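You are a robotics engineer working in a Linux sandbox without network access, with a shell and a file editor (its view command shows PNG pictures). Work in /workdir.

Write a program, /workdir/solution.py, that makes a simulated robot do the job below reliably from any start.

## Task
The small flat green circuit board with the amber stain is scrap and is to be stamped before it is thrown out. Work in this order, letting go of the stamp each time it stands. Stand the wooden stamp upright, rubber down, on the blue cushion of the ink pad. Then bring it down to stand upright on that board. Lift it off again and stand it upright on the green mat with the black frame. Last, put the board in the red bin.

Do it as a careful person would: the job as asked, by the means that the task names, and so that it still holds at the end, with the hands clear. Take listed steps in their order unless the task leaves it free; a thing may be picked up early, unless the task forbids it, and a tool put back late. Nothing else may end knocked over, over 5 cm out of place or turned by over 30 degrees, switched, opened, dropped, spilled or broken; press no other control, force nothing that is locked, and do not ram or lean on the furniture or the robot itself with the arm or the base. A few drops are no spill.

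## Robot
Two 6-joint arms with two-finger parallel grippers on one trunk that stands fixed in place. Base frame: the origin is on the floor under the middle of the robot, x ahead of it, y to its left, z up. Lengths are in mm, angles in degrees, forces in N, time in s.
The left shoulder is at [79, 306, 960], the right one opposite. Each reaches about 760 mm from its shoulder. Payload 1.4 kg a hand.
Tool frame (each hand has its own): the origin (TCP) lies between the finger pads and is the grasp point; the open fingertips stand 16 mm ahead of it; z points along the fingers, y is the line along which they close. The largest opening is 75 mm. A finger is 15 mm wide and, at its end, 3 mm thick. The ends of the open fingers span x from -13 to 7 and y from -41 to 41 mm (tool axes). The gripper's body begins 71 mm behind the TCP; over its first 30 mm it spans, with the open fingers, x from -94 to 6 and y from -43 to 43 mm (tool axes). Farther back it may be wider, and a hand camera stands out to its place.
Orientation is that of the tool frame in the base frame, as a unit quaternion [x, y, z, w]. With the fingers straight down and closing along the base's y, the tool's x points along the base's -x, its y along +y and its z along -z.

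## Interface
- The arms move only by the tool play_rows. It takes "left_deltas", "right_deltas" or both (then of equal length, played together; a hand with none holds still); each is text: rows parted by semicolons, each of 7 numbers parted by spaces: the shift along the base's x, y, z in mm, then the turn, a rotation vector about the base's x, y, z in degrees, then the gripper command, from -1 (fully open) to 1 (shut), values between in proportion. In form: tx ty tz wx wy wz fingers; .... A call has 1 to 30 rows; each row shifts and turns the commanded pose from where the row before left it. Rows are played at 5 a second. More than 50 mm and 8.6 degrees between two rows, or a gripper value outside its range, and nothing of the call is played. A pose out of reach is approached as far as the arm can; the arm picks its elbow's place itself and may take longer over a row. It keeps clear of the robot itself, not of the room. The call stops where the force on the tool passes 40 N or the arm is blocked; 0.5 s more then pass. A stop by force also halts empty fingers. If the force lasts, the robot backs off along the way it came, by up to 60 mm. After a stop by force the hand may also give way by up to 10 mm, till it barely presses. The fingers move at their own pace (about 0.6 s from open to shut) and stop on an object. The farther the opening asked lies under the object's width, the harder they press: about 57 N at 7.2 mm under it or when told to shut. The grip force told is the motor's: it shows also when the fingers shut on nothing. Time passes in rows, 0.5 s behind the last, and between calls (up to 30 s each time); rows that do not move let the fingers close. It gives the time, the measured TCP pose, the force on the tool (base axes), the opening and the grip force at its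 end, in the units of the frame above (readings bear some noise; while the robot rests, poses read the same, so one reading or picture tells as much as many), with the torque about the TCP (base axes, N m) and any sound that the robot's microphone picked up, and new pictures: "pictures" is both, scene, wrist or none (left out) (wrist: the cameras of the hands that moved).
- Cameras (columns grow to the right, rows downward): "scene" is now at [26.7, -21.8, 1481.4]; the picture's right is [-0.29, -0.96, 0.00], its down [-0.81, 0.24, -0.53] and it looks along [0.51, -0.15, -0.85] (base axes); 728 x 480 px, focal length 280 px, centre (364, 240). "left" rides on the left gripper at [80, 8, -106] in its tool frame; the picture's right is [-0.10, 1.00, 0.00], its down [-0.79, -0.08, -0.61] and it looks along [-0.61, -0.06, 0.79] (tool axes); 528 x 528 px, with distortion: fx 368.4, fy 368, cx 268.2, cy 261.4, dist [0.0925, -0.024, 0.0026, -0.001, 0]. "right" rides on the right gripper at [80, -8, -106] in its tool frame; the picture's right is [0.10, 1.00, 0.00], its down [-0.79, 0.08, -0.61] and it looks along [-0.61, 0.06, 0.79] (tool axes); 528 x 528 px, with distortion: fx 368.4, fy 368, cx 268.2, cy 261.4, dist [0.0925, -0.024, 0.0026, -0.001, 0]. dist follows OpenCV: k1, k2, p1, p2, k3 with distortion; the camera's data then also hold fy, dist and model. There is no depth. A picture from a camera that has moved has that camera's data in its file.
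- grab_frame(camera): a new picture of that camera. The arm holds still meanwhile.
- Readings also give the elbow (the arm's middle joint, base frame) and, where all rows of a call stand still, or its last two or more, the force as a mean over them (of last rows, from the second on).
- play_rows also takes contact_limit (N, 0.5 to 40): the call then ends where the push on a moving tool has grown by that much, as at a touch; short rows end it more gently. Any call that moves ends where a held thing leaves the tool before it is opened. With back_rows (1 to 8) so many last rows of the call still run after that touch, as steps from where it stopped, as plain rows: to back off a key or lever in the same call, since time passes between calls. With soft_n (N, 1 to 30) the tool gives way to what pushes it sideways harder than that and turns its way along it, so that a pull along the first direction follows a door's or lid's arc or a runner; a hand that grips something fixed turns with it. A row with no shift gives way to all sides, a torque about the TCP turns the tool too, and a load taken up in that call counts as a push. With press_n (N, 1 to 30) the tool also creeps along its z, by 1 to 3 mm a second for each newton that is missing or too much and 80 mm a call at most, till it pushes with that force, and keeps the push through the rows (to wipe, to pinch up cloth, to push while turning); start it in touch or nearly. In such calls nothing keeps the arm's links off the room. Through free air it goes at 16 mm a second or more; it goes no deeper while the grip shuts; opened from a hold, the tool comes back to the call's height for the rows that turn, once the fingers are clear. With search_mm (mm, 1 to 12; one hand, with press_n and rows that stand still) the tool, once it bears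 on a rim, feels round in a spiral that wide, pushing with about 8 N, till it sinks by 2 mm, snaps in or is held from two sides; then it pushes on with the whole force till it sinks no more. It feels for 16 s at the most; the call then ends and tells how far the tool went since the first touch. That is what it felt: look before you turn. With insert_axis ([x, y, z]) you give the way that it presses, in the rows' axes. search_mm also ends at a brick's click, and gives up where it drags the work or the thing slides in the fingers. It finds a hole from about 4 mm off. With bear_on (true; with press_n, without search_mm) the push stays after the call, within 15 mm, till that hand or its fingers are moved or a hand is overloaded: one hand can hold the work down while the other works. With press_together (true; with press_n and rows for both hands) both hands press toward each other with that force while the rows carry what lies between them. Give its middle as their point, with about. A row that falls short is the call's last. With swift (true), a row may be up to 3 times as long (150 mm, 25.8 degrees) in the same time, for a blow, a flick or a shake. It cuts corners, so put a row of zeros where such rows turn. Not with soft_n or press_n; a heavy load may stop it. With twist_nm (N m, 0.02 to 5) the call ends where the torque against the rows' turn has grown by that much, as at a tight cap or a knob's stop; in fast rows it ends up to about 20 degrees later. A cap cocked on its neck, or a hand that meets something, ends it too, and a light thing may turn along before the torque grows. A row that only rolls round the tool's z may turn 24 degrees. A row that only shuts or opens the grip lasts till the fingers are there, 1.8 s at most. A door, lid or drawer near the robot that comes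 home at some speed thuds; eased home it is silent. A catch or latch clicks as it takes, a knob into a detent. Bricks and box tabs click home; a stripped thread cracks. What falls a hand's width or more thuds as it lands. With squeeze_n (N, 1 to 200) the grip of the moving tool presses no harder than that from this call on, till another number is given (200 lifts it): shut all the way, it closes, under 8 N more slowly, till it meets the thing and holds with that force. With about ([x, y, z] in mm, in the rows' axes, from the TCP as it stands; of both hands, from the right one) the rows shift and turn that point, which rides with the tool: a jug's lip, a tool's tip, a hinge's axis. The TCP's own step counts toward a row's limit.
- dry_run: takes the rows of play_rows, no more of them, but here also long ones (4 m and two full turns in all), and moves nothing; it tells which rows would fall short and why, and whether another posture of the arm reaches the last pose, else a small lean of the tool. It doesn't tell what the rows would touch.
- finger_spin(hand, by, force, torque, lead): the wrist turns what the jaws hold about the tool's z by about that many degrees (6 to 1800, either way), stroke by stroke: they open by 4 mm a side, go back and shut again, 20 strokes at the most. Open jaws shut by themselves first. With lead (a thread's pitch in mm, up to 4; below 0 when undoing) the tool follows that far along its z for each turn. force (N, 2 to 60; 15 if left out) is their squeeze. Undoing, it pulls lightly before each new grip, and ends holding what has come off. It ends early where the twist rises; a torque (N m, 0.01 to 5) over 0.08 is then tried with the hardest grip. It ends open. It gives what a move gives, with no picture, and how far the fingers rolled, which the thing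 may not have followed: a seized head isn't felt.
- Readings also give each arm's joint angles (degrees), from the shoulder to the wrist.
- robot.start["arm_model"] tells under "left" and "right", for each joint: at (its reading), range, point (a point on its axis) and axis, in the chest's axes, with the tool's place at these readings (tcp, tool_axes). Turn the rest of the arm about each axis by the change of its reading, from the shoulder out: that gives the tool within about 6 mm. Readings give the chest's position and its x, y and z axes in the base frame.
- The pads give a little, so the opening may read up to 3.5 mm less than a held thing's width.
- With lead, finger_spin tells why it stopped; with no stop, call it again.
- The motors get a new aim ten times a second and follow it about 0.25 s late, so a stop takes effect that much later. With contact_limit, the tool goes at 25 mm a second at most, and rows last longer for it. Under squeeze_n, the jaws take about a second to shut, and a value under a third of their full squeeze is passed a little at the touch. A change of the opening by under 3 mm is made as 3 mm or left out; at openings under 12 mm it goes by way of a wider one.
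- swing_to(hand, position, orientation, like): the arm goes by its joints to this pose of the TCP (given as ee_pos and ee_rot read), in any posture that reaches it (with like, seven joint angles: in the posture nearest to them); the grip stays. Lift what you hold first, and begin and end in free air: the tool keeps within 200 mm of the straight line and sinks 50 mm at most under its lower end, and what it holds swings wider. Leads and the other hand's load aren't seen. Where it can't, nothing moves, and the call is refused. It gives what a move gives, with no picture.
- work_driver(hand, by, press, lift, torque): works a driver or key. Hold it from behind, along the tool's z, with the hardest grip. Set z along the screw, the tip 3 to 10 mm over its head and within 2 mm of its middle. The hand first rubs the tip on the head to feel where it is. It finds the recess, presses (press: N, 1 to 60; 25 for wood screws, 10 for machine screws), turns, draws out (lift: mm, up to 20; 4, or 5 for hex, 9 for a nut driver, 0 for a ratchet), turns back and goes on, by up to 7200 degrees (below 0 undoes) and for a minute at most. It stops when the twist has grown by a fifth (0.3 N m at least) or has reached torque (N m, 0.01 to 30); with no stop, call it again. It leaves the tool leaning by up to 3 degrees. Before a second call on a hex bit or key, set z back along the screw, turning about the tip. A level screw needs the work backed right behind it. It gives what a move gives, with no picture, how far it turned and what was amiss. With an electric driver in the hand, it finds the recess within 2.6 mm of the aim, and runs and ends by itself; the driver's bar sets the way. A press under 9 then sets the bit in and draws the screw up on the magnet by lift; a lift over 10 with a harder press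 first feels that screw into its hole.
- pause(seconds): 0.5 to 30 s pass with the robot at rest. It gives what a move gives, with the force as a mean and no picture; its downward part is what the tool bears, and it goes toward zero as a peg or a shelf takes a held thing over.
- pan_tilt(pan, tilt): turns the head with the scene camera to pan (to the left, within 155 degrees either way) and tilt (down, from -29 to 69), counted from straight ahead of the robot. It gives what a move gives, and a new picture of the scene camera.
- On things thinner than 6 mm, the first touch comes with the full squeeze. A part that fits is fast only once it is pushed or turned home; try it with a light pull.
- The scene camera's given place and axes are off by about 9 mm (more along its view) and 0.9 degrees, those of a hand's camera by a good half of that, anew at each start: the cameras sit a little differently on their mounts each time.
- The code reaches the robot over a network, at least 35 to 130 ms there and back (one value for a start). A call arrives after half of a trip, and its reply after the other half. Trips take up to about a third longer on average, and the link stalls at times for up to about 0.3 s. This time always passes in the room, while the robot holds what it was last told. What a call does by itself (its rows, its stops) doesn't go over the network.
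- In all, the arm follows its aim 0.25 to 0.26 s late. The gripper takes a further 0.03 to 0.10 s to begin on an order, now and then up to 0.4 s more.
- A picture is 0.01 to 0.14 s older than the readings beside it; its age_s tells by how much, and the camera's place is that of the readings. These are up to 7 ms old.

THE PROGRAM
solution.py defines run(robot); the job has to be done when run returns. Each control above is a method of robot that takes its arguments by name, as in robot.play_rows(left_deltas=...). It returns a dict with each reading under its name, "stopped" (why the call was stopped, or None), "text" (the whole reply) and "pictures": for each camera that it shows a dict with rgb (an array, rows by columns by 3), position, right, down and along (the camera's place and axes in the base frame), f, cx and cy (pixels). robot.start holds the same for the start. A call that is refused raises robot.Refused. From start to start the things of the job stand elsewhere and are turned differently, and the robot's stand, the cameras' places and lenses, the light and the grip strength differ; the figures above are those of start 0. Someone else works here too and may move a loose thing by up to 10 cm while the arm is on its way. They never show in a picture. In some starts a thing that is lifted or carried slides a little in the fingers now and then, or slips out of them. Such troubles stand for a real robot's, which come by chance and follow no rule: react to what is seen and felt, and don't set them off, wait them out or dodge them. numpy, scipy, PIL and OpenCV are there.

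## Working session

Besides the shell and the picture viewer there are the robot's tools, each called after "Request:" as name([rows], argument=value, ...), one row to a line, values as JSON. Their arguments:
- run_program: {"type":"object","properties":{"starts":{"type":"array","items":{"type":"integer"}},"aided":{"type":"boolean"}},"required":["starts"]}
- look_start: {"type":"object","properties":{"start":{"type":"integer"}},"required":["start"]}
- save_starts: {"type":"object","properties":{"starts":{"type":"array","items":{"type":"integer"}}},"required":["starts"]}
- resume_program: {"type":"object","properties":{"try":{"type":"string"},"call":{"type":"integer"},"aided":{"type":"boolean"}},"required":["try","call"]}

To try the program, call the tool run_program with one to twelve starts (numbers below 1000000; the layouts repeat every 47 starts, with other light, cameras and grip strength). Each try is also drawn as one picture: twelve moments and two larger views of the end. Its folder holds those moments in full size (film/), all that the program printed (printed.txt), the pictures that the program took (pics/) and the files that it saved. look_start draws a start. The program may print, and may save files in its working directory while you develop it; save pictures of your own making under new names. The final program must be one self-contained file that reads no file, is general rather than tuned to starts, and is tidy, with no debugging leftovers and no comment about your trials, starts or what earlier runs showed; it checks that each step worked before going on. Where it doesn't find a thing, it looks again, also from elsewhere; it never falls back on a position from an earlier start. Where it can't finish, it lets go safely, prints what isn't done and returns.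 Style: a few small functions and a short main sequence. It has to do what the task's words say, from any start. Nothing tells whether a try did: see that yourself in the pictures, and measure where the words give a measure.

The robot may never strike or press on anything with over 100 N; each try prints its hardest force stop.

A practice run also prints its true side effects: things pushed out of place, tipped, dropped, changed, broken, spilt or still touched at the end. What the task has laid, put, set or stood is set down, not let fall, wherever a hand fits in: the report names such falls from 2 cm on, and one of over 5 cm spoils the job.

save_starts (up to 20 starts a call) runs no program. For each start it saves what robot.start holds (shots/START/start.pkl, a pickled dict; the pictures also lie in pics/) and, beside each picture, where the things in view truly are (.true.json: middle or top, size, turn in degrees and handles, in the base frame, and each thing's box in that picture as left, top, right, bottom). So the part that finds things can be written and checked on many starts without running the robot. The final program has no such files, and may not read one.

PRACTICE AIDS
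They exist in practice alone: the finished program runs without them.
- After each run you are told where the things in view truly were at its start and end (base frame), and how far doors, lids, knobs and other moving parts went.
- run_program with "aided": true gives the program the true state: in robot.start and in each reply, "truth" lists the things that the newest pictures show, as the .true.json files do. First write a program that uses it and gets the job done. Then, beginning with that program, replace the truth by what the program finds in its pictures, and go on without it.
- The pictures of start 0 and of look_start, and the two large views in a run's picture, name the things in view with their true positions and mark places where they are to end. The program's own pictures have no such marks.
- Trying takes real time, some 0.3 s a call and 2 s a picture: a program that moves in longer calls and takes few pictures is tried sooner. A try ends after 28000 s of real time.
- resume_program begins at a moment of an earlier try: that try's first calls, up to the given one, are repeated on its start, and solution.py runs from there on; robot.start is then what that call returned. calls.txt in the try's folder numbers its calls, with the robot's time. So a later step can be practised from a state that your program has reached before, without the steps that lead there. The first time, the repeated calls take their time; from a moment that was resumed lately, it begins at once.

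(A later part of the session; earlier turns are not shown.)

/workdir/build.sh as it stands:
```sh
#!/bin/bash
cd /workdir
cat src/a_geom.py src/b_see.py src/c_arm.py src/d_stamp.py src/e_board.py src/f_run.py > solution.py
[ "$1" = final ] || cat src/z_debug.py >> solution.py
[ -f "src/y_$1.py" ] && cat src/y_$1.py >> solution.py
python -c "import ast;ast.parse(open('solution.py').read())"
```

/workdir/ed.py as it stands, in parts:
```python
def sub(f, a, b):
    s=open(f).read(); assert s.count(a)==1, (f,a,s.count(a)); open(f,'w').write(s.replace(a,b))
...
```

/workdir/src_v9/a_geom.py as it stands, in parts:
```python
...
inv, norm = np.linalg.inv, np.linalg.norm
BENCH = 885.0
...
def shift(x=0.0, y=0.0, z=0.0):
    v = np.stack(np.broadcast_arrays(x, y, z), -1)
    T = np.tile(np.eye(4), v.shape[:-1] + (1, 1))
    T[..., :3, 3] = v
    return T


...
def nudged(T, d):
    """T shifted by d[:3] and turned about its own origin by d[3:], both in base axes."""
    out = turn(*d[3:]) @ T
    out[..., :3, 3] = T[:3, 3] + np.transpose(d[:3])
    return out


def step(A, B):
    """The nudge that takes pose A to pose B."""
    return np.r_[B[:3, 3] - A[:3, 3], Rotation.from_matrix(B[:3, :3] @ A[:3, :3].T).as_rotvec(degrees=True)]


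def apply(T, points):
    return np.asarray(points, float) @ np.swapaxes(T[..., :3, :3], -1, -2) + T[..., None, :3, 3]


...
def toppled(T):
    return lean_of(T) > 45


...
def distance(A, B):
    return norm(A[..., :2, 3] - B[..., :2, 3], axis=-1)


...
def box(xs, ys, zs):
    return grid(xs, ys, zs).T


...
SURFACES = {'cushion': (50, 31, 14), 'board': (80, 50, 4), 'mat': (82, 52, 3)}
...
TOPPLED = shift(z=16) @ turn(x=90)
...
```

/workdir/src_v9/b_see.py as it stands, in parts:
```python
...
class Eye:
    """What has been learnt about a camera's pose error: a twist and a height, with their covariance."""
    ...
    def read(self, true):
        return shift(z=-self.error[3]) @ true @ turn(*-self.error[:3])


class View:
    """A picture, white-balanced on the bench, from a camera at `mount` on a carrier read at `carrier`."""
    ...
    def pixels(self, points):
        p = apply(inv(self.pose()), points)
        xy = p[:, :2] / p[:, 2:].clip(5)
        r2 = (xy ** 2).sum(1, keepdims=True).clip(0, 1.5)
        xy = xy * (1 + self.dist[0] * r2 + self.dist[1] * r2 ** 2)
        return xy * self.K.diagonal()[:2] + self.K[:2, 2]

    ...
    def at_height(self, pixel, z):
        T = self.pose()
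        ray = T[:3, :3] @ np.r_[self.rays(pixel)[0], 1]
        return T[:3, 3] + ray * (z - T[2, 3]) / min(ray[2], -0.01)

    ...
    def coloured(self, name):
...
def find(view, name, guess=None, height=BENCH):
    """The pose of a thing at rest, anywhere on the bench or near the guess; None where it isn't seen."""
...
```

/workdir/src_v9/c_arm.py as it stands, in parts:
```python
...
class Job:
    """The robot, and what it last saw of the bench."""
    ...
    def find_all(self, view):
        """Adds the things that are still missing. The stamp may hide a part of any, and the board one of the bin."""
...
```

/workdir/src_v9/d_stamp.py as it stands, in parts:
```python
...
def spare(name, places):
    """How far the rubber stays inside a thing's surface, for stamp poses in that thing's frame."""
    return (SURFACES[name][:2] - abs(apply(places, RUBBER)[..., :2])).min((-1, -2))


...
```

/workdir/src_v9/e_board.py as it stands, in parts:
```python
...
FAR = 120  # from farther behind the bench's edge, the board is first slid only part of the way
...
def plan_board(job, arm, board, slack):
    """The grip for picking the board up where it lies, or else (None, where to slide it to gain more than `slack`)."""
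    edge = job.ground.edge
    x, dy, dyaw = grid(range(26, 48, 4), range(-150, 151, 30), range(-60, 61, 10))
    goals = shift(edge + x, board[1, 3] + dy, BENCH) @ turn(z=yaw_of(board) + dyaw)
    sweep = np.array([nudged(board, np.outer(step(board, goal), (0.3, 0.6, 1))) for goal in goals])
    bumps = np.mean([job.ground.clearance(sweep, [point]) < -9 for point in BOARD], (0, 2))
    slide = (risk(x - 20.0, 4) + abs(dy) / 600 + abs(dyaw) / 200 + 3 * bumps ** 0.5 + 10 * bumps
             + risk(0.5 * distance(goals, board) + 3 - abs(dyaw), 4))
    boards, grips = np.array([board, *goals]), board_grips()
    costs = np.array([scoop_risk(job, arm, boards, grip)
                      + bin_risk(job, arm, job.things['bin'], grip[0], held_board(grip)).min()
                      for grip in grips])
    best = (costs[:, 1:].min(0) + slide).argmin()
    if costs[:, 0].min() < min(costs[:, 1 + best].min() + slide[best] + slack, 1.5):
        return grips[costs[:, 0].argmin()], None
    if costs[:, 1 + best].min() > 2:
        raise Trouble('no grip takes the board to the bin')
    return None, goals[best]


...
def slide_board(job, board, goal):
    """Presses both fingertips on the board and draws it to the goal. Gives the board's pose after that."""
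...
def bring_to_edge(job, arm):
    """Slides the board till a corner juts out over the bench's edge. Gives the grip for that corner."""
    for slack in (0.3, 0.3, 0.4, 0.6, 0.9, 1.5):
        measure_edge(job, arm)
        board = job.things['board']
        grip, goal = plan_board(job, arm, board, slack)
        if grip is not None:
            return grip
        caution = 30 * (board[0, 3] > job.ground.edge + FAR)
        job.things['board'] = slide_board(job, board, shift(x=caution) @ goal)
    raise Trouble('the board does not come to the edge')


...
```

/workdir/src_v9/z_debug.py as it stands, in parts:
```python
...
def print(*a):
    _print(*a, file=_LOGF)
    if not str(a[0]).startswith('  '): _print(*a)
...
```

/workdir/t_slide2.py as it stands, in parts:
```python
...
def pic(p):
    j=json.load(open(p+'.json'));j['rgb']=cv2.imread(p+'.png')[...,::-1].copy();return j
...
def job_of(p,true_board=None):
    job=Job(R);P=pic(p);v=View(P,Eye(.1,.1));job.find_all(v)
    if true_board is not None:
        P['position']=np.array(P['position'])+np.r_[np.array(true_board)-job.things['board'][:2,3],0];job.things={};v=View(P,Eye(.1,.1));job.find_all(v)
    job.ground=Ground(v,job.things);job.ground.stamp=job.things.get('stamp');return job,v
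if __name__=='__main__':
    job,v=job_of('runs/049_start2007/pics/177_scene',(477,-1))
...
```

View /tmp/m.png

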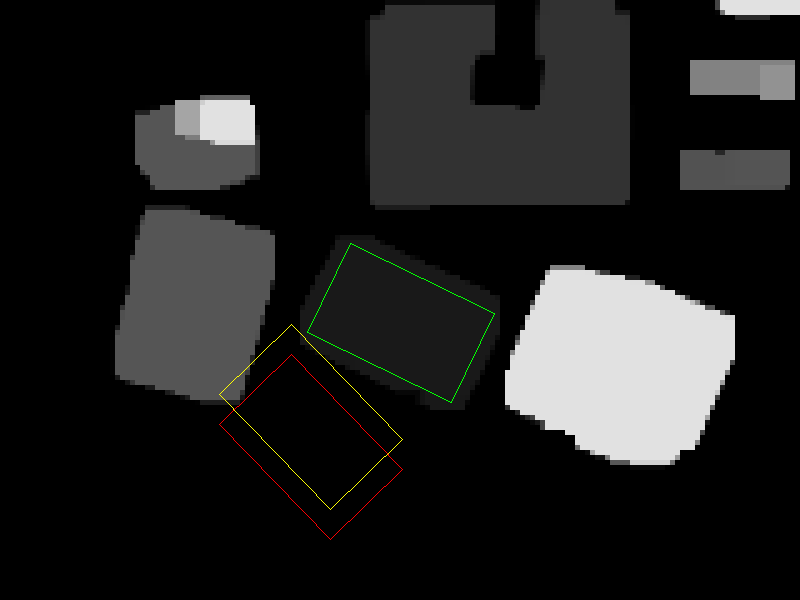

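```bash
cd /workdir; python - <<'EOF'
from ed import *
sub(Eb,"""    sweep = np.array([nudged(board, np.outer(step(board, goal), (0.3, 0.6, 1))) for goal in goals])
""","""    stops = shift(x=30 * (board[0, 3] > edge + FAR)) @ goals
    sweep = np.array([[*nudged(board, np.outer(step(board, stop), (0.35, 0.7, 1))), goal]
                      for stop, goal in zip(stops, goals)])
""")
sub(Eb,"    return None, goals[best]\n","    return None, stops[best]\n")
sub(Eb,"""        caution = 30 * (board[0, 3] > job.ground.edge + FAR)
        job.things['board'] = slide_board(job, board, shift(x=caution) @ goal)
""","""        job.things['board'] = slide_board(job, board, goal)
""")
EOF
cat > t_slide3.py <<'EOF'
exec(open('t_slide2.py').read().split("if __name__")[0])
new=plan_board
ns=dict(globals());exec(open('src_v9/e_board.py').read(),ns);old=ns['plan_board']
def room(job,b,stop):
    path=nudged(b,np.outer(step(b,stop),np.linspace(.1,1,12)))
    rim=np.array([p for p in box(range(-80,81,5),range(-50,51,5),(2.4,)) if abs(p[0])==80 or abs(p[1])==50])
    h=job.ground.heights;ob=(h>11).astype(np.uint8)
    d=(cv2.distanceTransform(1-ob,cv2.DIST_L2,5)-cv2.distanceTransform(ob,cv2.DIST_L2,5))*5
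    p=apply(path,rim).reshape(-1,3)
    return d[(p[:,0]/5).astype(int),((p[:,1]+900)/5).astype(int)].min()
seen=set()
for d in sorted(glob.glob('runs/*_start*'))[::-1]:
    n=int(d.split('start')[1])%47
    if n in seen or n%2!=int(sys.argv[1]): continue
    ps=[p for p in sorted(glob.glob(d+'/pics/*_scene.json'))]
    if len(ps)<11: continue
    try: job,v=job_of(ps[1][:-5])
    except Exception as e: print(d,e);continue
    if not {'board','bin','stamp','mat'}<=set(job.things): continue
    seen.add(n);job.ground.stamp=None
    b=job.things['board'];out=[]
    for f in (old,new):
        try: g,goal=f(job,job.arms[1],b,.3)
        except Trouble as e: out.append(str(e));continue
        if goal is None: out.append('grip');continue
        if f is old: goal=shift(x=30*(b[0,3]>job.ground.edge+FAR))@goal
        s=step(b,goal);out.append(f'{s[[0,1,5]]} room {room(job,b,goal):.0f}')
    print(n,d,out,'' if out[0]==out[1] else '<<<',flush=True)
EOF
export OMP_NUM_THREADS=1 OPENBLAS_NUM_THREADS=1; (python t_slide3.py 0 > /tmp/s0.txt 2>&1 & python t_slide3.py 1 > /tmp/s1.txt 2>&1; wait); cat /tmp/s0.txt /tmp/s1.txt
```

```text
32 runs/049_start2006 ['[-27.9 -60.   10. ] room 29', '[-27.9 -60.   10. ] room 29'] 
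30 runs/049_start2004 ['[-98.6 -30.   20. ] room -10', '[-98.6 -30.   20. ] room -10'] 
28 runs/049_start2002 ['[-143.    0.  -60.] room 85', '[-143.    0.  -60.] room 85'] 
26 runs/049_start2000 ['[-90.1   0.    0. ] room 77', '[-90.1   0.    0. ] room 77'] 
2 runs/040_start96 ['[-60.6 -90.   50. ] room 20', '[-60.6 -90.   50. ] room 20'] 
40 runs/040_start134 ['[-55.4  30.   20. ] room 5', '[-55.4  30.   20. ] room 5'] 
38 runs/040_start132 ['[-52.2 -30.  -10. ] room 40', '[-52.2 -30.  -10. ] room 40'] 
36 runs/040_start130 ['[-124. -120.   40.] room 14', '[-124. -120.   40.] room 14'] 
34 runs/039_start128 ['[-79.7   0.    0. ] room 16', '[-79.7   0.    0. ] room 16'] 
24 runs/038_start118 ['[ -44.2 -150.    30. ] room 40', '[ -44.2 -150.    30. ] room 40'] 
22 runs/036_start116 ['[-163.9  -30.   -40. ] room 25', '[-163.9  -30.   -40. ] room 25'] 
20 runs/036_start114 ['[-105.1    0.   -10. ] room 5', '[-105.1    0.   -10. ] room 5'] 
18 runs/036_start112 ['[ -43.8 -120.    40. ] room 66', '[ -43.8 -120.    40. ] room 66'] 
16 runs/036_start110 ['[-47.8 -60.  -20. ] room 25', '[-47.8 -60.  -20. ] room 25'] 
14 runs/035_start108 ['[-48.9 -30.  -10. ] room 20', '[-48.9 -30.  -10. ] room 20'] 
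12 runs/035_start106 ['[-138.3    0.   -10. ] room 60', '[-138.3    0.   -10. ] room 60'] 
10 runs/035_start104 ['[-97.3 150.  -50. ] room 20', '[-97.3 150.  -50. ] room 20'] 
8 runs/035_start102 ['[-85.4   0.  -20. ] room 35', '[-85.4   0.  -20. ] room 35'] 
6 runs/035_start100 ['[-78.8  30.  -10. ] room 15', '[-78.8  30.  -10. ] room 15'] 
46 runs/033_start93 ['[-151.    0.   50.] room 62', '[-151.    0.   50.] room 62'] 
44 runs/032_start44 ['[-56.3  60.    0. ] room -11', '[-52.3   0.    0. ] room 10'] <<<
42 runs/032_start42 ['[-48.7 -90.  -40. ] room 20', '[-48.7 -90.  -40. ] room 20'] 
4 runs/018_start4 ['[-126.8  -90.   -40. ] room 32', '[-126.8  -90.   -40. ] room 32'] 
0 runs/016_start0 ['[-80.6   0.   10. ] room 38', '[-80.6   0.   10. ] room 38'] 
33 runs/049_start2007 ['[-93.7  90.  -20. ] room -15', '[-97.7  60.  -20. ] room 10'] <<<
31 runs/049_start2005 ['[-79.1   0.   40. ] room -10', '[-79.1   0.   30. ] room -5'] <<<
29 runs/049_start2003 ['[-73.3 -60.  -40. ] room 44', '[-73.3 -60.  -40. ] room 44'] 
27 runs/049_start2001 ['[-112.  -30.   50.] room 5', '[-112.  -30.   50.] room 5'] 
41 runs/040_start135 ['[-123.8    0.   -20. ] room 21', '[-123.8    0.   -20. ] room 21'] 
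39 runs/040_start133 ['[-137.1  -60.   -50. ] room -10', '[-145.1    0.     0. ] room 25'] <<<
37 runs/040_start131 ['[-43.1 -30.    0. ] room 35', '[-43.1 -30.    0. ] room 35'] 
35 runs/040_start129 ['[-69.3   0.   20. ] room 44', '[-69.3   0.   20. ] room 44'] 
25 runs/038_start119 ['[-123.7   60.    -0. ] room 18', '[-123.7   60.    -0. ] room 18'] 
23 runs/036_start117 ['[-95.4 -90.  -30. ] room 60', '[-95.4 -90.  -30. ] room 60'] 
21 runs/036_start115 ['[-66.4 -90.   30. ] room 10', '[-66.4 -90.   30. ] room 10'] 
19 runs/036_start113 ['[-81.9 -30.  -20. ] room 27', '[-81.9 -30.  -20. ] room 27'] 
17 runs/036_start111 ['[-105.2    0.   -50. ] room 66', '[-105.2    0.   -50. ] room 66'] 
15 runs/036_start109 ['[-105.6  -90.    40. ] room -21', '[-97.6   0.   40. ] room 42'] <<<
13 runs/035_start107 ['[-150.7  -30.    20. ] room 30', '[-150.7  -30.    20. ] room 30'] 
11 runs/035_start105 ['[-32.4 -60.    0. ] room 15', '[-32.4 -60.    0. ] room 15'] 
7 runs/035_start101 ['[-56.9  30.  -30. ] room -14', '[-56.9   0.  -20. ] room 10'] <<<
5 runs/034_start99 ['[-56.6 -90.   50. ] room 30', '[-56.6 -90.   50. ] room 30'] 
45 runs/034_start92 ['[-46.4   0.   10. ] room 60', '[-46.4   0.   10. ] room 60'] 
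9 runs/034_start103 ['[-84.5   0.  -30. ] room 87', '[-84.5   0.  -30. ] room 87'] 
43 runs/032_start43 ['[-63.   0. -10.] room 75', '[-63.   0. -10.] room 75'] 
3 runs/016_start3 ['[-155.7    0.   -30. ] room 5', '[-155.7    0.   -30. ] room 5'] 
```

```bash
cd /workdir; ./build.sh final; cat > t_check.py <<'EOF'
"""Montage: for each try, the head's pictures in which the stamp's place has changed, and the last one."""
exec(open('t_slide2.py').read().split("if __name__")[0])
from multiprocessing import Pool
def one(d):
    tiles=[];last=None;seq=[]
    ps=sorted(glob.glob(d+'/pics/*_scene.json'),key=lambda p:int(p.split('/')[-1].split('_')[0]))[1:]
    def crop(P,v,T,label):
        u,w=v.pixels(apply(T,[(0,0,25)]))[0].astype(int);im=np.pad(P['rgb'],((60,60),(60,60),(0,0)))
        c=cv2.resize(im[w+60-36:w+60+36,u+60-48:u+60+48],(200,150),interpolation=cv2.INTER_CUBIC)
        cv2.putText(c,label,(2,12),0,.42,(200,0,200),1);return c
    for p in ps:
        P=pic(p[:-5]);v=View(P,Eye(.1,.1));job=Job.__new__(Job);job.things={}
        s=find(v,'stamp')
        if s is None or (last is not None and distance(s,last)<15): continue
        job.find_all(v);last=s;s=job.things['stamp']
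        on=[f"{n} {spare(n,inv(job.things[n])@s):.0f}" for n in SURFACES if n in job.things and spare(n,inv(job.things[n])@s)>-20]
        seq.append((on or ['bench'])[0]+(' TOPPLED' if toppled(s) else ''))
        if len(seq)>1: tiles.append(crop(P,v,s,d.split('start')[1]+' '+p.split('/')[-1][:3]))
    b=find(v,'bin')
    if b is None: job.things={};job.find_all(v);b=job.things.get('bin')
    if b is None: b=shift(*v.at_height(np.argwhere(v.coloured('bin')[200:]).mean(0)[::-1]+(0,200),BENCH))
    tiles=(tiles+[np.zeros((150,200,3),np.uint8)]*3)[:3] if len(tiles)<=3 else tiles[-3:]
    return d,seq,np.hstack(tiles+[crop(P,v,b,'end')])
if __name__=='__main__':
    out=Pool(2).map(one,sorted(glob.glob(f'runs/{sys.argv[1]}_start*')))
    for d,seq,_ in out: print(d,seq,open(d+'/printed.txt').read().strip().replace('\n',' | '))
    rows=[o[2] for o in out]+[out[0][2]*0]*(len(out)%2)
    cv2.imwrite('/tmp/m.png',np.vstack([np.hstack(rows[k:k+2]) for k in range(0,len(rows),2)])[...,::-1])
EOF
export OMP_NUM_THREADS=1 OPENBLAS_NUM_THREADS=1; time python t_check.py 049
```

```text
runs/049_start2000 ['bench', 'cushion 9', 'board 34', 'mat 20'] Done.
runs/049_start2001 ['bench', 'cushion 12', 'board 31', 'mat 9'] Done.
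runs/049_start2002 ['bench', 'cushion 11', 'board 7', 'mat 34'] Done.
runs/049_start2003 ['bench', 'cushion 7', 'board 32', 'mat 28'] Done.
runs/049_start2004 ['bench', 'cushion 10', 'board 28', 'mat 12'] Done.
runs/049_start2005 ['bench', 'cushion 15', 'board 31', 'mat 7'] Done.
runs/049_start2006 ['bench', 'cushion 14', 'board 35', 'mat 15'] Done.
runs/049_start2007 ['bench', 'cushion 4', 'board 31', 'mat 29'] Done.
real	4m43.691s
user	9m8.716s
sys	0m0.526s
```

View /tmp/m.png

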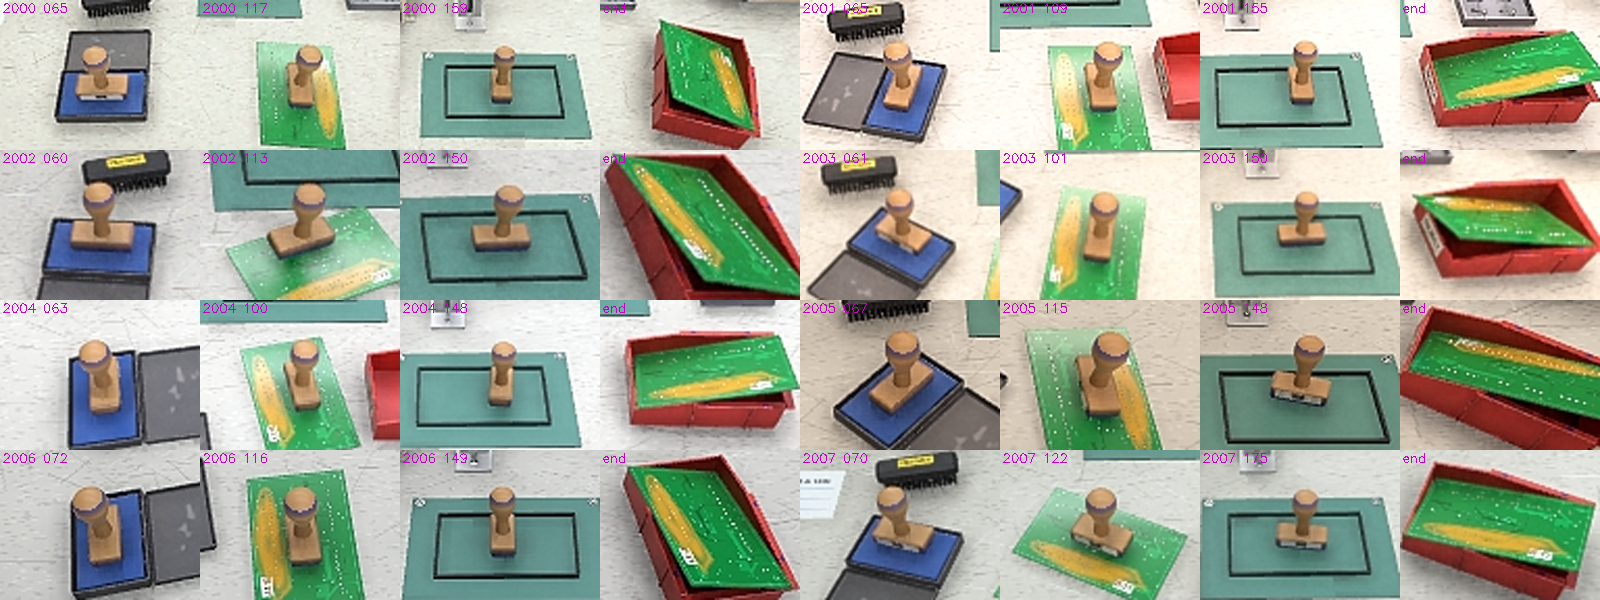

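Request:
run_program(starts=[2008,2009,2010,2011,2012,2013,2014,2015,2016,2017])

```text
start 2008: the program ran to its end; ended at 294 s after 189 calls; force stops 0; side effects: none; picture: runs/050_start2008/film.png
truly, at the start (base frame, mm): rubber stamp middle [513.0, 185.0, 924.0], turned 34.0 degrees; ink pad top [535.0, -37.0, 899.0], turned -21.0 degrees; freshly soldered board middle [477.0, -156.0, 887.0], turned -1.0 degrees; cleaning jig middle [740.0, -250.0, 889.0], turned -90.0 degrees; red reject bin top [486.0, -313.0, 888.0], turned 151.0 degrees; red reject bin middle [485.0, -312.0, 907.0], turned 151.0 degrees; ink pad middle [548.0, -3.0, 893.0], turned -21.0 degrees; route card middle [670.0, 200.0, 886.0], turned -90.0 degrees; grey screw dish middle [710.0, -480.0, 892.0], turned -90.0 degrees
truly, at the end (base frame, mm): rubber stamp middle [745.0, -252.0, 927.0], turned 11.0 degrees; ink pad top [535.0, -37.0, 899.0], turned -21.0 degrees; freshly soldered board middle [490.0, -317.0, 924.0], turned -29.0 degrees; cleaning jig middle [740.0, -250.0, 889.0], turned -90.0 degrees; red reject bin middle [488.0, -321.0, 907.0], turned 149.0 degrees
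truly, parts that move: feed rate dial turns from -45 (shut) to 45 (open) degrees: -45 at the start, -45 to -45 on the way, -45 at the end; bowl feeder switch turns from -12 (shut) to 12 (open) degrees: -12 at the start, -12 to -12 on the way, -12 at the end; conveyor main switch turns from -45 (shut) to 45 (open) degrees: 45 at the start, 45 to 45 on the way, 45 at the end; red stop button slides from 0 (shut) to 4 (open) mm: -0 at the start, -0 to -0 on the way, -0 at the end; green send button slides from 0 (shut) to 4 (open) mm: -0 at the start, -0 to -0 on the way, -0 at the end; blue return button slides from 0 (shut) to 4 (open) mm: -0 at the start, -0 to -0 on the way, -0 at the end; hexagon socket turns from 0 (shut) to 360 (open) degrees: 0 at the start, 0 to 0 on the way, 0 at the end; driver spindle slides from 0 (shut) to 8 (open) mm: -0 at the start, -0 to -0 on the way, -0 at the end
Done.

start 2009: the program ran to its end; ended at 317 s after 200 calls; force stops 0; side effects: none; picture: runs/050_start2009/film.png
truly, at the start (base frame, mm): rubber stamp middle [445.0, 67.0, 924.0], turned 150.0 degrees; ink pad top [500.0, -35.0, 899.0], turned -98.0 degrees; freshly soldered board middle [472.0, -222.0, 887.0], turned 14.0 degrees; cleaning jig middle [740.0, -250.0, 889.0], turned -90.0 degrees; red reject bin middle [549.0, -497.0, 907.0], turned 61.0 degrees; ink pad middle [536.0, -40.0, 893.0], turned -98.0 degrees; route card middle [670.0, 200.0, 886.0], turned -90.0 degrees; grey screw dish middle [710.0, -480.0, 892.0], turned -90.0 degrees
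truly, at the end (base frame, mm): rubber stamp middle [744.0, -286.0, 927.0], turned 19.0 degrees; ink pad top [500.0, -35.0, 899.0], turned -98.0 degrees; freshly soldered board middle [547.0, -518.0, 925.0], turned 59.0 degrees; cleaning jig middle [740.0, -250.0, 889.0], turned -90.0 degrees; red reject bin middle [563.0, -497.0, 907.0], turned 62.0 degrees
truly, parts that move: hexagon socket turns from 0 (shut) to 360 (open) degrees: 0 at the start, 0 to 0 on the way, 0 at the end; driver spindle slides from 0 (shut) to 8 (open) mm: -0 at the start, -0 to -0 on the way, -0 at the end; conveyor main switch turns from -45 (shut) to 45 (open) degrees: 45 at the start, 45 to 45 on the way, 45 at the end; feed rate dial turns from -45 (shut) to 45 (open) degrees: -45 at the start, -45 to -45 on the way, -45 at the end; bowl feeder switch turns from -12 (shut) to 12 (open) degrees: -12 at the start, -12 to -12 on the way, -12 at the end; green send button slides from 0 (shut) to 4 (open) mm: -0 at the start, -0 to -0 on the way, -0 at the end; red stop button slides from 0 (shut) to 4 (open) mm: -0 at the start, -0 to -0 on the way, -0 at the end
Done.

start 2010: the program ran to its end; ended at 392 s after 248 calls; force stops 0; side effects: none; picture: runs/050_start2010/film.png
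truly, at the start (base frame, mm): rubber stamp middle [541.0, 259.0, 924.0], turned 154.0 degrees; ink pad top [428.0, 98.0, 899.0], turned 5.0 degrees; freshly soldered board middle [505.0, -88.0, 887.0], turned 75.0 degrees; cleaning jig middle [690.0, -100.0, 889.0], turned -90.0 degrees; red reject bin top [513.0, -362.0, 888.0], turned 106.0 degrees; red reject bin middle [513.0, -361.0, 907.0], turned 106.0 degrees; ink pad middle [425.0, 134.0, 893.0], turned 5.0 degrees; route card middle [620.0, 350.0, 886.0], turned -90.0 degrees; hexagon socket middle [655.0, -431.0, 916.0], turned to 0.0 degrees (shut 0.0, open 360.0); grey screw dish middle [660.0, -330.0, 892.0], turned -90.0 degrees; driver spindle middle [655.0, -455.0, 916.0], slid to -0.0 (shut 0.0, open 8.0); amber standoff driver middle [673.0, -570.0, 913.0], turned -180.0 degrees; antistatic brush middle [640.0, 104.0, 902.0], turned -80.0 degrees
truly, at the end (base frame, mm): rubber stamp middle [696.0, -93.0, 927.0], turned 89.0 degrees; ink pad top [429.0, 98.0, 899.0], turned 6.0 degrees; freshly soldered board middle [526.0, -360.0, 924.0], turned 105.0 degrees; cleaning jig middle [690.0, -100.0, 889.0], turned -90.0 degrees; red reject bin middle [530.0, -361.0, 907.0], turned 105.0 degrees
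truly, parts that move: hexagon socket turns from 0 (shut) to 360 (open) degrees: 0 at the start, 0 to 0 on the way, 0 at the end; driver spindle slides from 0 (shut) to 8 (open) mm: -0 at the start, -0 to -0 on the way, -0 at the end; conveyor main switch turns from -45 (shut) to 45 (open) degrees: 45 at the start, 45 to 45 on the way, 45 at the end; green send button slides from 0 (shut) to 4 (open) mm: -0 at the start, -0 to -0 on the way, -0 at the end; red stop button slides from 0 (shut) to 4 (open) mm: -0 at the start, -0 to -0 on the way, -0 at the end; blue return button slides from 0 (shut) to 4 (open) mm: -0 at the start, -0 to -0 on the way, -0 at the end; bowl feeder switch turns from -12 (shut) to 12 (open) degrees: -12 at the start, -12 to -12 on the way, -12 at the end; feed rate dial turns from -45 (shut) to 45 (open) degrees: -45 at the start, -45 to -45 on the way, -45 at the end
Setback: the right arm stopped: stopped in row 5 (right hand): the held thing left the tool; the commanded pose is now the measured one.
Done.

start 2011: the program ran to its end; ended at 335 s after 198 calls; force stops 0; side effects: none; picture: runs/050_start2011/film.png
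truly, at the start (base frame, mm): rubber stamp middle [402.0, 206.0, 924.0], turned -157.0 degrees; ink pad top [444.0, 86.0, 899.0], turned 129.0 degrees; freshly soldered board middle [396.0, -112.0, 887.0], turned 1.0 degrees; cleaning jig middle [690.0, -200.0, 889.0], turned -90.0 degrees; red reject bin top [473.0, -392.0, 888.0], turned -27.0 degrees; red reject bin middle [474.0, -393.0, 907.0], turned -27.0 degrees; route card middle [620.0, 250.0, 886.0], turned -90.0 degrees; ink pad middle [416.0, 63.0, 893.0], turned 129.0 degrees; grey screw dish middle [660.0, -430.0, 892.0], turned -90.0 degrees; hexagon socket middle [655.0, -531.0, 916.0], turned to 0.0 degrees (shut 0.0, open 360.0); antistatic brush middle [640.0, 111.0, 902.0], turned -80.0 degrees; driver spindle middle [655.0, -555.0, 916.0], slid to -0.0 (shut 0.0, open 8.0)
truly, at the end (base frame, mm): rubber stamp middle [693.0, -191.0, 927.0], turned 92.0 degrees; ink pad top [444.0, 86.0, 899.0], turned 129.0 degrees; freshly soldered board middle [456.0, -391.0, 924.0], turned -27.0 degrees; cleaning jig middle [690.0, -200.0, 889.0], turned -90.0 degrees; red reject bin middle [472.0, -401.0, 907.0], turned -27.0 degrees
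truly, parts that move: hexagon socket turns from 0 (shut) to 360 (open) degrees: 0 at the start, 0 to 0 on the way, 0 at the end; driver spindle slides from 0 (shut) to 8 (open) mm: -0 at the start, -0 to -0 on the way, -0 at the end; conveyor main switch turns from -45 (shut) to 45 (open) degrees: 45 at the start, 45 to 45 on the way, 45 at the end; red stop button slides from 0 (shut) to 4 (open) mm: -0 at the start, -0 to -0 on the way, -0 at the end; green send button slides from 0 (shut) to 4 (open) mm: -0 at the start, -0 to -0 on the way, -0 at the end; blue return button slides from 0 (shut) to 4 (open) mm: -0 at the start, -0 to -0 on the way, -0 at the end; bowl feeder switch turns from -12 (shut) to 12 (open) degrees: -12 at the start, -12 to -12 on the way, -12 at the end; feed rate dial turns from -45 (shut) to 45 (open) degrees: -45 at the start, -45 to -45 on the way, -45 at the end
Done.

start 2012: the program ran to its end; ended at 325 s after 204 calls; force stops 0; side effects: none; picture: runs/050_start2012/film.png
truly, at the start (base frame, mm): rubber stamp middle [519.0, 233.0, 924.0], turned 128.0 degrees; ink pad top [445.0, 120.0, 899.0], turned 99.0 degrees; freshly soldered board middle [438.0, -47.0, 887.0], turned -165.0 degrees; cleaning jig middle [690.0, -100.0, 889.0], turned -90.0 degrees; red reject bin top [500.0, -231.0, 888.0], turned 170.0 degrees; ink pad middle [409.0, 114.0, 893.0], turned 99.0 degrees; red reject bin middle [499.0, -231.0, 907.0], turned 170.0 degrees; route card middle [620.0, 350.0, 886.0], turned -90.0 degrees; antistatic brush middle [640.0, 160.0, 902.0], turned -80.0 degrees; hexagon socket middle [655.0, -431.0, 916.0], turned to 0.0 degrees (shut 0.0, open 360.0); grey screw dish middle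 [660.0, -330.0, 892.0], turned -90.0 degrees; driver spindle middle [655.0, -455.0, 916.0], slid to -0.0 (shut 0.0, open 8.0); amber standoff driver middle [673.0, -570.0, 913.0], turned -180.0 degrees
truly, at the end (base frame, mm): rubber stamp middle [700.0, -75.0, 927.0], turned 68.0 degrees; ink pad top [445.0, 120.0, 899.0], turned 99.0 degrees; freshly soldered board middle [508.0, -234.0, 924.0], turned 166.0 degrees; cleaning jig middle [690.0, -100.0, 889.0], turned -90.0 degrees; red reject bin middle [509.0, -238.0, 907.0], turned 166.0 degrees
truly, parts that move: hexagon socket turns from 0 (shut) to 360 (open) degrees: 0 at the start, 0 to 0 on the way, 0 at the end; driver spindle slides from 0 (shut) to 8 (open) mm: -0 at the start, -0 to -0 on the way, -0 at the end; feed rate dial turns from -45 (shut) to 45 (open) degrees: -45 at the start, -45 to -45 on the way, -45 at the end; conveyor main switch turns from -45 (shut) to 45 (open) degrees: 45 at the start, 45 to 45 on the way, 45 at the end; green send button slides from 0 (shut) to 4 (open) mm: -0 at the start, -0 to -0 on the way, -0 at the end; red stop button slides from 0 (shut) to 4 (open) mm: -0 at the start, -0 to -0 on the way, -0 at the end; blue return button slides from 0 (shut) to 4 (open) mm: -0 at the start, -0 to -0 on the way, -0 at the end; bowl feeder switch turns from -12 (shut) to 12 (open) degrees: -12 at the start, -12 to -12 on the way, -12 at the end
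Done.

start 2013: the program ran to its end; ended at 343 s after 229 calls; force stops 0; side effects: none; picture: runs/050_start2013/film.png
truly, at the start (base frame, mm): rubber stamp middle [417.0, 380.0, 924.0], turned 11.0 degrees; ink pad top [368.0, 160.0, 899.0], turned -142.0 degrees; freshly soldered board middle [523.0, -36.0, 887.0], turned 3.0 degrees; cleaning jig middle [690.0, -100.0, 889.0], turned -90.0 degrees; red reject bin top [399.0, -281.0, 888.0], turned -61.0 degrees; red reject bin middle [400.0, -282.0, 907.0], turned -61.0 degrees; ink pad middle [390.0, 131.0, 893.0], turned -142.0 degrees; route card middle [620.0, 350.0, 886.0], turned -90.0 degrees; driver spindle middle [655.0, -455.0, 916.0], slid to -0.0 (shut 0.0, open 8.0); hexagon socket middle [655.0, -431.0, 916.0], turned to 0.0 degrees (shut 0.0, open 360.0); steel screw middle [636.0, -345.0, 891.0], turned -41.0 degrees
truly, at the end (base frame, mm): rubber stamp middle [701.0, -133.0, 927.0], turned -5.0 degrees; ink pad top [368.0, 160.0, 899.0], turned -142.0 degrees; freshly soldered board middle [396.0, -267.0, 924.0], turned -57.0 degrees; cleaning jig middle [690.0, -100.0, 889.0], turned -90.0 degrees; red reject bin middle [406.0, -283.0, 907.0], turned -58.0 degrees
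truly, parts that move: driver spindle slides from 0 (shut) to 8 (open) mm: -0 at the start, -0 to -0 on the way, -0 at the end; hexagon socket turns from 0 (shut) to 360 (open) degrees: 0 at the start, 0 to 0 on the way, 0 at the end; blue return button slides from 0 (shut) to 4 (open) mm: -0 at the start, -0 to -0 on the way, -0 at the end; red stop button slides from 0 (shut) to 4 (open) mm: -0 at the start, -0 to -0 on the way, -0 at the end; conveyor main switch turns from -45 (shut) to 45 (open) degrees: 45 at the start, 45 to 45 on the way, 45 at the end; green send button slides from 0 (shut) to 4 (open) mm: -0 at the start, -0 to -0 on the way, -0 at the end; feed rate dial turns from -45 (shut) to 45 (open) degrees: -45 at the start, -45 to -45 on the way, -45 at the end; bowl feeder switch turns from -12 (shut) to 12 (open) degrees: -12 at the start, -12 to -12 on the way, -12 at the end
Done.

start 2014: the program ran to its end; ended at 341 s after 200 calls; force stops 0; side effects: none; picture: runs/050_start2014/film.png
truly, at the start (base frame, mm): rubber stamp middle [453.0, 406.0, 924.0], turned -142.0 degrees; ink pad top [369.0, 273.0, 899.0], turned -98.0 degrees; freshly soldered board middle [400.0, 87.0, 887.0], turned 51.0 degrees; cleaning jig middle [690.0, 100.0, 889.0], turned -90.0 degrees; red reject bin top [406.0, -203.0, 888.0], turned 150.0 degrees; ink pad middle [405.0, 268.0, 893.0], turned -98.0 degrees; red reject bin middle [405.0, -202.0, 907.0], turned 150.0 degrees; antistatic brush middle [640.0, 303.0, 902.0], turned -80.0 degrees; amber standoff driver middle [673.0, -370.0, 913.0], turned -180.0 degrees; route card middle [620.0, 550.0, 886.0], turned -90.0 degrees; driver spindle middle [655.0, -255.0,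 916.0], slid to -0.0 (shut 0.0, open 8.0); hexagon socket middle [655.0, -231.0, 916.0], turned to 0.0 degrees (shut 0.0, open 360.0); grey screw dish middle [660.0, -130.0, 892.0], turned -90.0 degrees
truly, at the end (base frame, mm): rubber stamp middle [691.0, 104.0, 927.0], turned -88.0 degrees; ink pad top [369.0, 273.0, 899.0], turned -99.0 degrees; freshly soldered board middle [406.0, -203.0, 924.0], turned -30.0 degrees; cleaning jig middle [690.0, 100.0, 889.0], turned -90.0 degrees; ink pad middle [405.0, 268.0, 893.0], turned -99.0 degrees; red reject bin middle [406.0, -207.0, 907.0], turned 150.0 degrees
truly, parts that move: driver spindle slides from 0 (shut) to 8 (open) mm: -0 at the start, -0 to -0 on the way, -0 at the end; hexagon socket turns from 0 (shut) to 360 (open) degrees: 0 at the start, 0 to 0 on the way, 0 at the end; conveyor main switch turns from -45 (shut) to 45 (open) degrees: 45 at the start, 45 to 45 on the way, 45 at the end; bowl feeder switch turns from -12 (shut) to 12 (open) degrees: -12 at the start, -12 to -12 on the way, -12 at the end; green send button slides from 0 (shut) to 4 (open) mm: -0 at the start, -0 to -0 on the way, -0 at the end; feed rate dial turns from -45 (shut) to 45 (open) degrees: -45 at the start, -45 to -45 on the way, -45 at the end; red stop button slides from 0 (shut) to 4 (open) mm: -0 at the start, -0 to -0 on the way, -0 at the end; blue return button slides from 0 (shut) to 4 (open) mm: -0 at the start, -0 to -0 on the way, -0 at the end
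Done.

start 2015: the program ran to its end; ended at 321 s after 209 calls; force stops 0; side effects: none; picture: runs/050_start2015/film.png
truly, at the start (base frame, mm): rubber stamp middle [389.0, 230.0, 924.0], turned -98.0 degrees; ink pad top [424.0, 42.0, 899.0], turned 20.0 degrees; freshly soldered board middle [512.0, -122.0, 887.0], turned -7.0 degrees; cleaning jig middle [690.0, -200.0, 889.0], turned -90.0 degrees; red reject bin top [422.0, -318.0, 888.0], turned 128.0 degrees; red reject bin middle [421.0, -317.0, 907.0], turned 128.0 degrees; ink pad middle [412.0, 76.0, 893.0], turned 20.0 degrees; route card middle [620.0, 250.0, 886.0], turned -90.0 degrees; antistatic brush middle [640.0, 119.0, 902.0], turned -80.0 degrees; steel screw middle [637.0, -409.0, 891.0], turned -53.0 degrees; hexagon socket middle [655.0, -531.0, 916.0], turned to 0.0 degrees (shut 0.0, open 360.0); steel screw middle [657.0, -445.0, 891.0], turned -17.0 degrees; driver spindle middle [655.0, -555.0, 916.0], slid to -0.0 (shut 0.0, open 8.0); steel screw middle [658.0, -409.0, 891.0], turned -29.0 degrees; grey screw dish middle [660.0, -430.0, 892.0], turned -90.0 degrees
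truly, at the end (base frame, mm): rubber stamp middle [702.0, -199.0, 927.0], turned -178.0 degrees; ink pad top [425.0, 42.0, 899.0], turned 20.0 degrees; freshly soldered board middle [432.0, -331.0, 924.0], turned -55.0 degrees; cleaning jig middle [690.0, -200.0, 889.0], turned -90.0 degrees; red reject bin middle [436.0, -331.0, 907.0], turned 124.0 degrees
truly, parts that move: hexagon socket turns from 0 (shut) to 360 (open) degrees: 0 at the start, 0 to 0 on the way, 0 at the end; driver spindle slides from 0 (shut) to 8 (open) mm: -0 at the start, -0 to -0 on the way, -0 at the end; feed rate dial turns from -45 (shut) to 45 (open) degrees: -45 at the start, -45 to -45 on the way, -45 at the end; bowl feeder switch turns from -12 (shut) to 12 (open) degrees: -12 at the start, -12 to -12 on the way, -12 at the end; conveyor main switch turns from -45 (shut) to 45 (open) degrees: 45 at the start, 45 to 45 on the way, 45 at the end; green send button slides from 0 (shut) to 4 (open) mm: -0 at the start, -0 to -0 on the way, -0 at the end
Done.

start 2016: the program ran to its end; ended at 345 s after 219 calls; force stops 0; side effects: none; picture: runs/050_start2016/film.png
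truly, at the start (base frame, mm): rubber stamp middle [485.0, 354.0, 924.0], turned 29.0 degrees; ink pad top [441.0, 215.0, 899.0], turned 81.0 degrees; freshly soldered board middle [439.0, 6.0, 887.0], turned 62.0 degrees; cleaning jig middle [690.0, -50.0, 889.0], turned -90.0 degrees; red reject bin top [394.0, -231.0, 888.0], turned -161.0 degrees; red reject bin middle [393.0, -231.0, 907.0], turned -161.0 degrees; ink pad middle [405.0, 220.0, 893.0], turned 81.0 degrees; route card middle [620.0, 400.0, 886.0], turned -90.0 degrees; hexagon socket middle [655.0, -381.0, 916.0], turned to 0.0 degrees (shut 0.0, open 360.0); driver spindle middle [655.0, -405.0, 916.0], slid to -0.0 (shut 0.0, open 8.0); antistatic brush middle [640.0, 237.0, 902.0], turned -80.0 degrees; grey screw dish middle [660.0, -280.0, 892.0], turned -90.0 degrees; amber standoff driver middle [673.0, -520.0, 913.0], turned -180.0 degrees
truly, at the end (base frame, mm): rubber stamp middle [686.0, -49.0, 927.0], turned 82.0 degrees; ink pad top [441.0, 215.0, 899.0], turned 81.0 degrees; freshly soldered board middle [405.0, -238.0, 924.0], turned 18.0 degrees; cleaning jig middle [690.0, -50.0, 889.0], turned -90.0 degrees; red reject bin middle [408.0, -241.0, 907.0], turned -161.0 degrees; ink pad middle [405.0, 220.0, 893.0], turned 81.0 degrees
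truly, parts that move: hexagon socket turns from 0 (shut) to 360 (open) degrees: 0 at the start, 0 to 0 on the way, 0 at the end; driver spindle slides from 0 (shut) to 8 (open) mm: -0 at the start, -0 to -0 on the way, -0 at the end; conveyor main switch turns from -45 (shut) to 45 (open) degrees: 45 at the start, 45 to 45 on the way, 45 at the end; red stop button slides from 0 (shut) to 4 (open) mm: -0 at the start, -0 to -0 on the way, -0 at the end; blue return button slides from 0 (shut) to 4 (open) mm: -0 at the start, -0 to -0 on the way, -0 at the end; green send button slides from 0 (shut) to 4 (open) mm: -0 at the start, -0 to -0 on the way, -0 at the end; feed rate dial turns from -45 (shut) to 45 (open) degrees: -45 at the start, -45 to -45 on the way, -45 at the end; bowl feeder switch turns from -12 (shut) to 12 (open) degrees: -12 at the start, -12 to -12 on the way, -12 at the end
Setback: the board is not where it was.
Done.

start 2017: the program ran to its end; ended at 295 s after 195 calls; force stops 0; side effects: none; picture: runs/050_start2017/film.png
truly, at the start (base frame, mm): rubber stamp middle [408.0, 245.0, 924.0], turned -105.0 degrees; ink pad top [445.0, 21.0, 899.0], turned -45.0 degrees; freshly soldered board middle [485.0, -177.0, 887.0], turned -1.0 degrees; cleaning jig middle [740.0, -250.0, 889.0], turned -90.0 degrees; red reject bin middle [541.0, -414.0, 907.0], turned -59.0 degrees; route card middle [670.0, 200.0, 886.0], turned -90.0 degrees; ink pad middle [470.0, 47.0, 893.0], turned -45.0 degrees; grey screw dish middle [710.0, -480.0, 892.0], turned -90.0 degrees
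truly, at the end (base frame, mm): rubber stamp middle [735.0, -249.0, 927.0], turned 0.0 degrees; ink pad top [445.0, 21.0, 899.0], turned -45.0 degrees; freshly soldered board middle [538.0, -406.0, 924.0], turned -60.0 degrees; cleaning jig middle [740.0, -250.0, 889.0], turned -90.0 degrees; red reject bin top [541.0, -416.0, 888.0], turned -59.0 degrees; red reject bin middle [542.0, -417.0, 907.0], turned -59.0 degrees
truly, parts that move: feed rate dial turns from -45 (shut) to 45 (open) degrees: -45 at the start, -45 to -45 on the way, -45 at the end; bowl feeder switch turns from -12 (shut) to 12 (open) degrees: -12 at the start, -12 to -12 on the way, -12 at the end; hexagon socket turns from 0 (shut) to 360 (open) degrees: 0 at the start, 0 to 0 on the way, 0 at the end; driver spindle slides from 0 (shut) to 8 (open) mm: -0 at the start, -0 to -0 on the way, -0 at the end; conveyor main switch turns from -45 (shut) to 45 (open) degrees: 45 at the start, 45 to 45 on the way, 45 at the end
Done.
```

```bash
cd /workdir; export OMP_NUM_THREADS=1 OPENBLAS_NUM_THREADS=1; python t_check.py 050 | cut -c1-200; for s in 2010 2016; do ls runs/050_start$s/pics | grep png | tr '\n' ' ' | sed 's/.png//g'; echo; done
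```

```text
runs/050_start2008 ['bench', 'cushion 12', 'board 34', 'mat 17'] Done.
runs/050_start2009 ['bench', 'cushion 14', 'board 33', 'mat 16'] Done.
runs/050_start2010 ['bench', 'cushion 13', 'board 25', 'mat 34'] Setback: the right arm stopped: stopped in row 5 (right hand): the held thing left the tool; the commanded pose is now the measured one
runs/050_start2011 ['bench', 'cushion 14', 'board 31', 'mat 34'] Done.
runs/050_start2012 ['bench', 'cushion 8', 'board 30', 'mat 19'] Done.
runs/050_start2013 ['bench', 'cushion 14', 'board 33', 'mat 8'] Done.
runs/050_start2014 ['bench', 'cushion 15', 'board 32', 'mat 32'] Done.
runs/050_start2015 ['bench', 'cushion 15', 'board 35', 'mat 12'] Done.
runs/050_start2016 ['bench', 'cushion 10', 'board 21', 'mat 26'] Setback: the board is not where it was. | Done.
runs/050_start2017 ['bench', 'cushion 14', 'board 34', 'mat 13'] Done.
000_left 000_right 000_scene 007_scene 011_left 014_left 018_left 022_scene 023_scene 027_left 029_left 033_left 038_left 047_left 051_left 054_left 059_left 075_scene 076_scene 080_right 083_right 087_right 090_right 092_right 096_right 107_scene 112_right 114_right 120_right 123_right 127_right 130_right 135_right 151_scene 152_scene 155_right 158_right 161_right 164_right 172_right 188_scene 189_scene 190_scene 193_right 196_right 202_right 215_right 220_right 235_right 239_right 242_right 245_scene 251_scene 254_right 257_right 279_scene 280_scene 
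000_left 000_right 000_scene 007_scene 011_left 014_left 018_left 023_scene 024_scene 028_left 030_left 034_left 037_left 041_left 045_left 048_left 062_scene 063_scene 067_left 069_left 072_left 076_left 079_left 083_left 086_left 099_scene 100_scene 104_right 107_right 110_right 114_right 116_right 121_right 125_right 131_right 139_right 154_scene 155_scene 156_scene 159_right 162_right 168_right 176_scene 177_scene 180_right 183_right 190_right 203_right 206_right 209_right 213_scene 219_scene 222_right 225_right 248_scene 249_scene 
```

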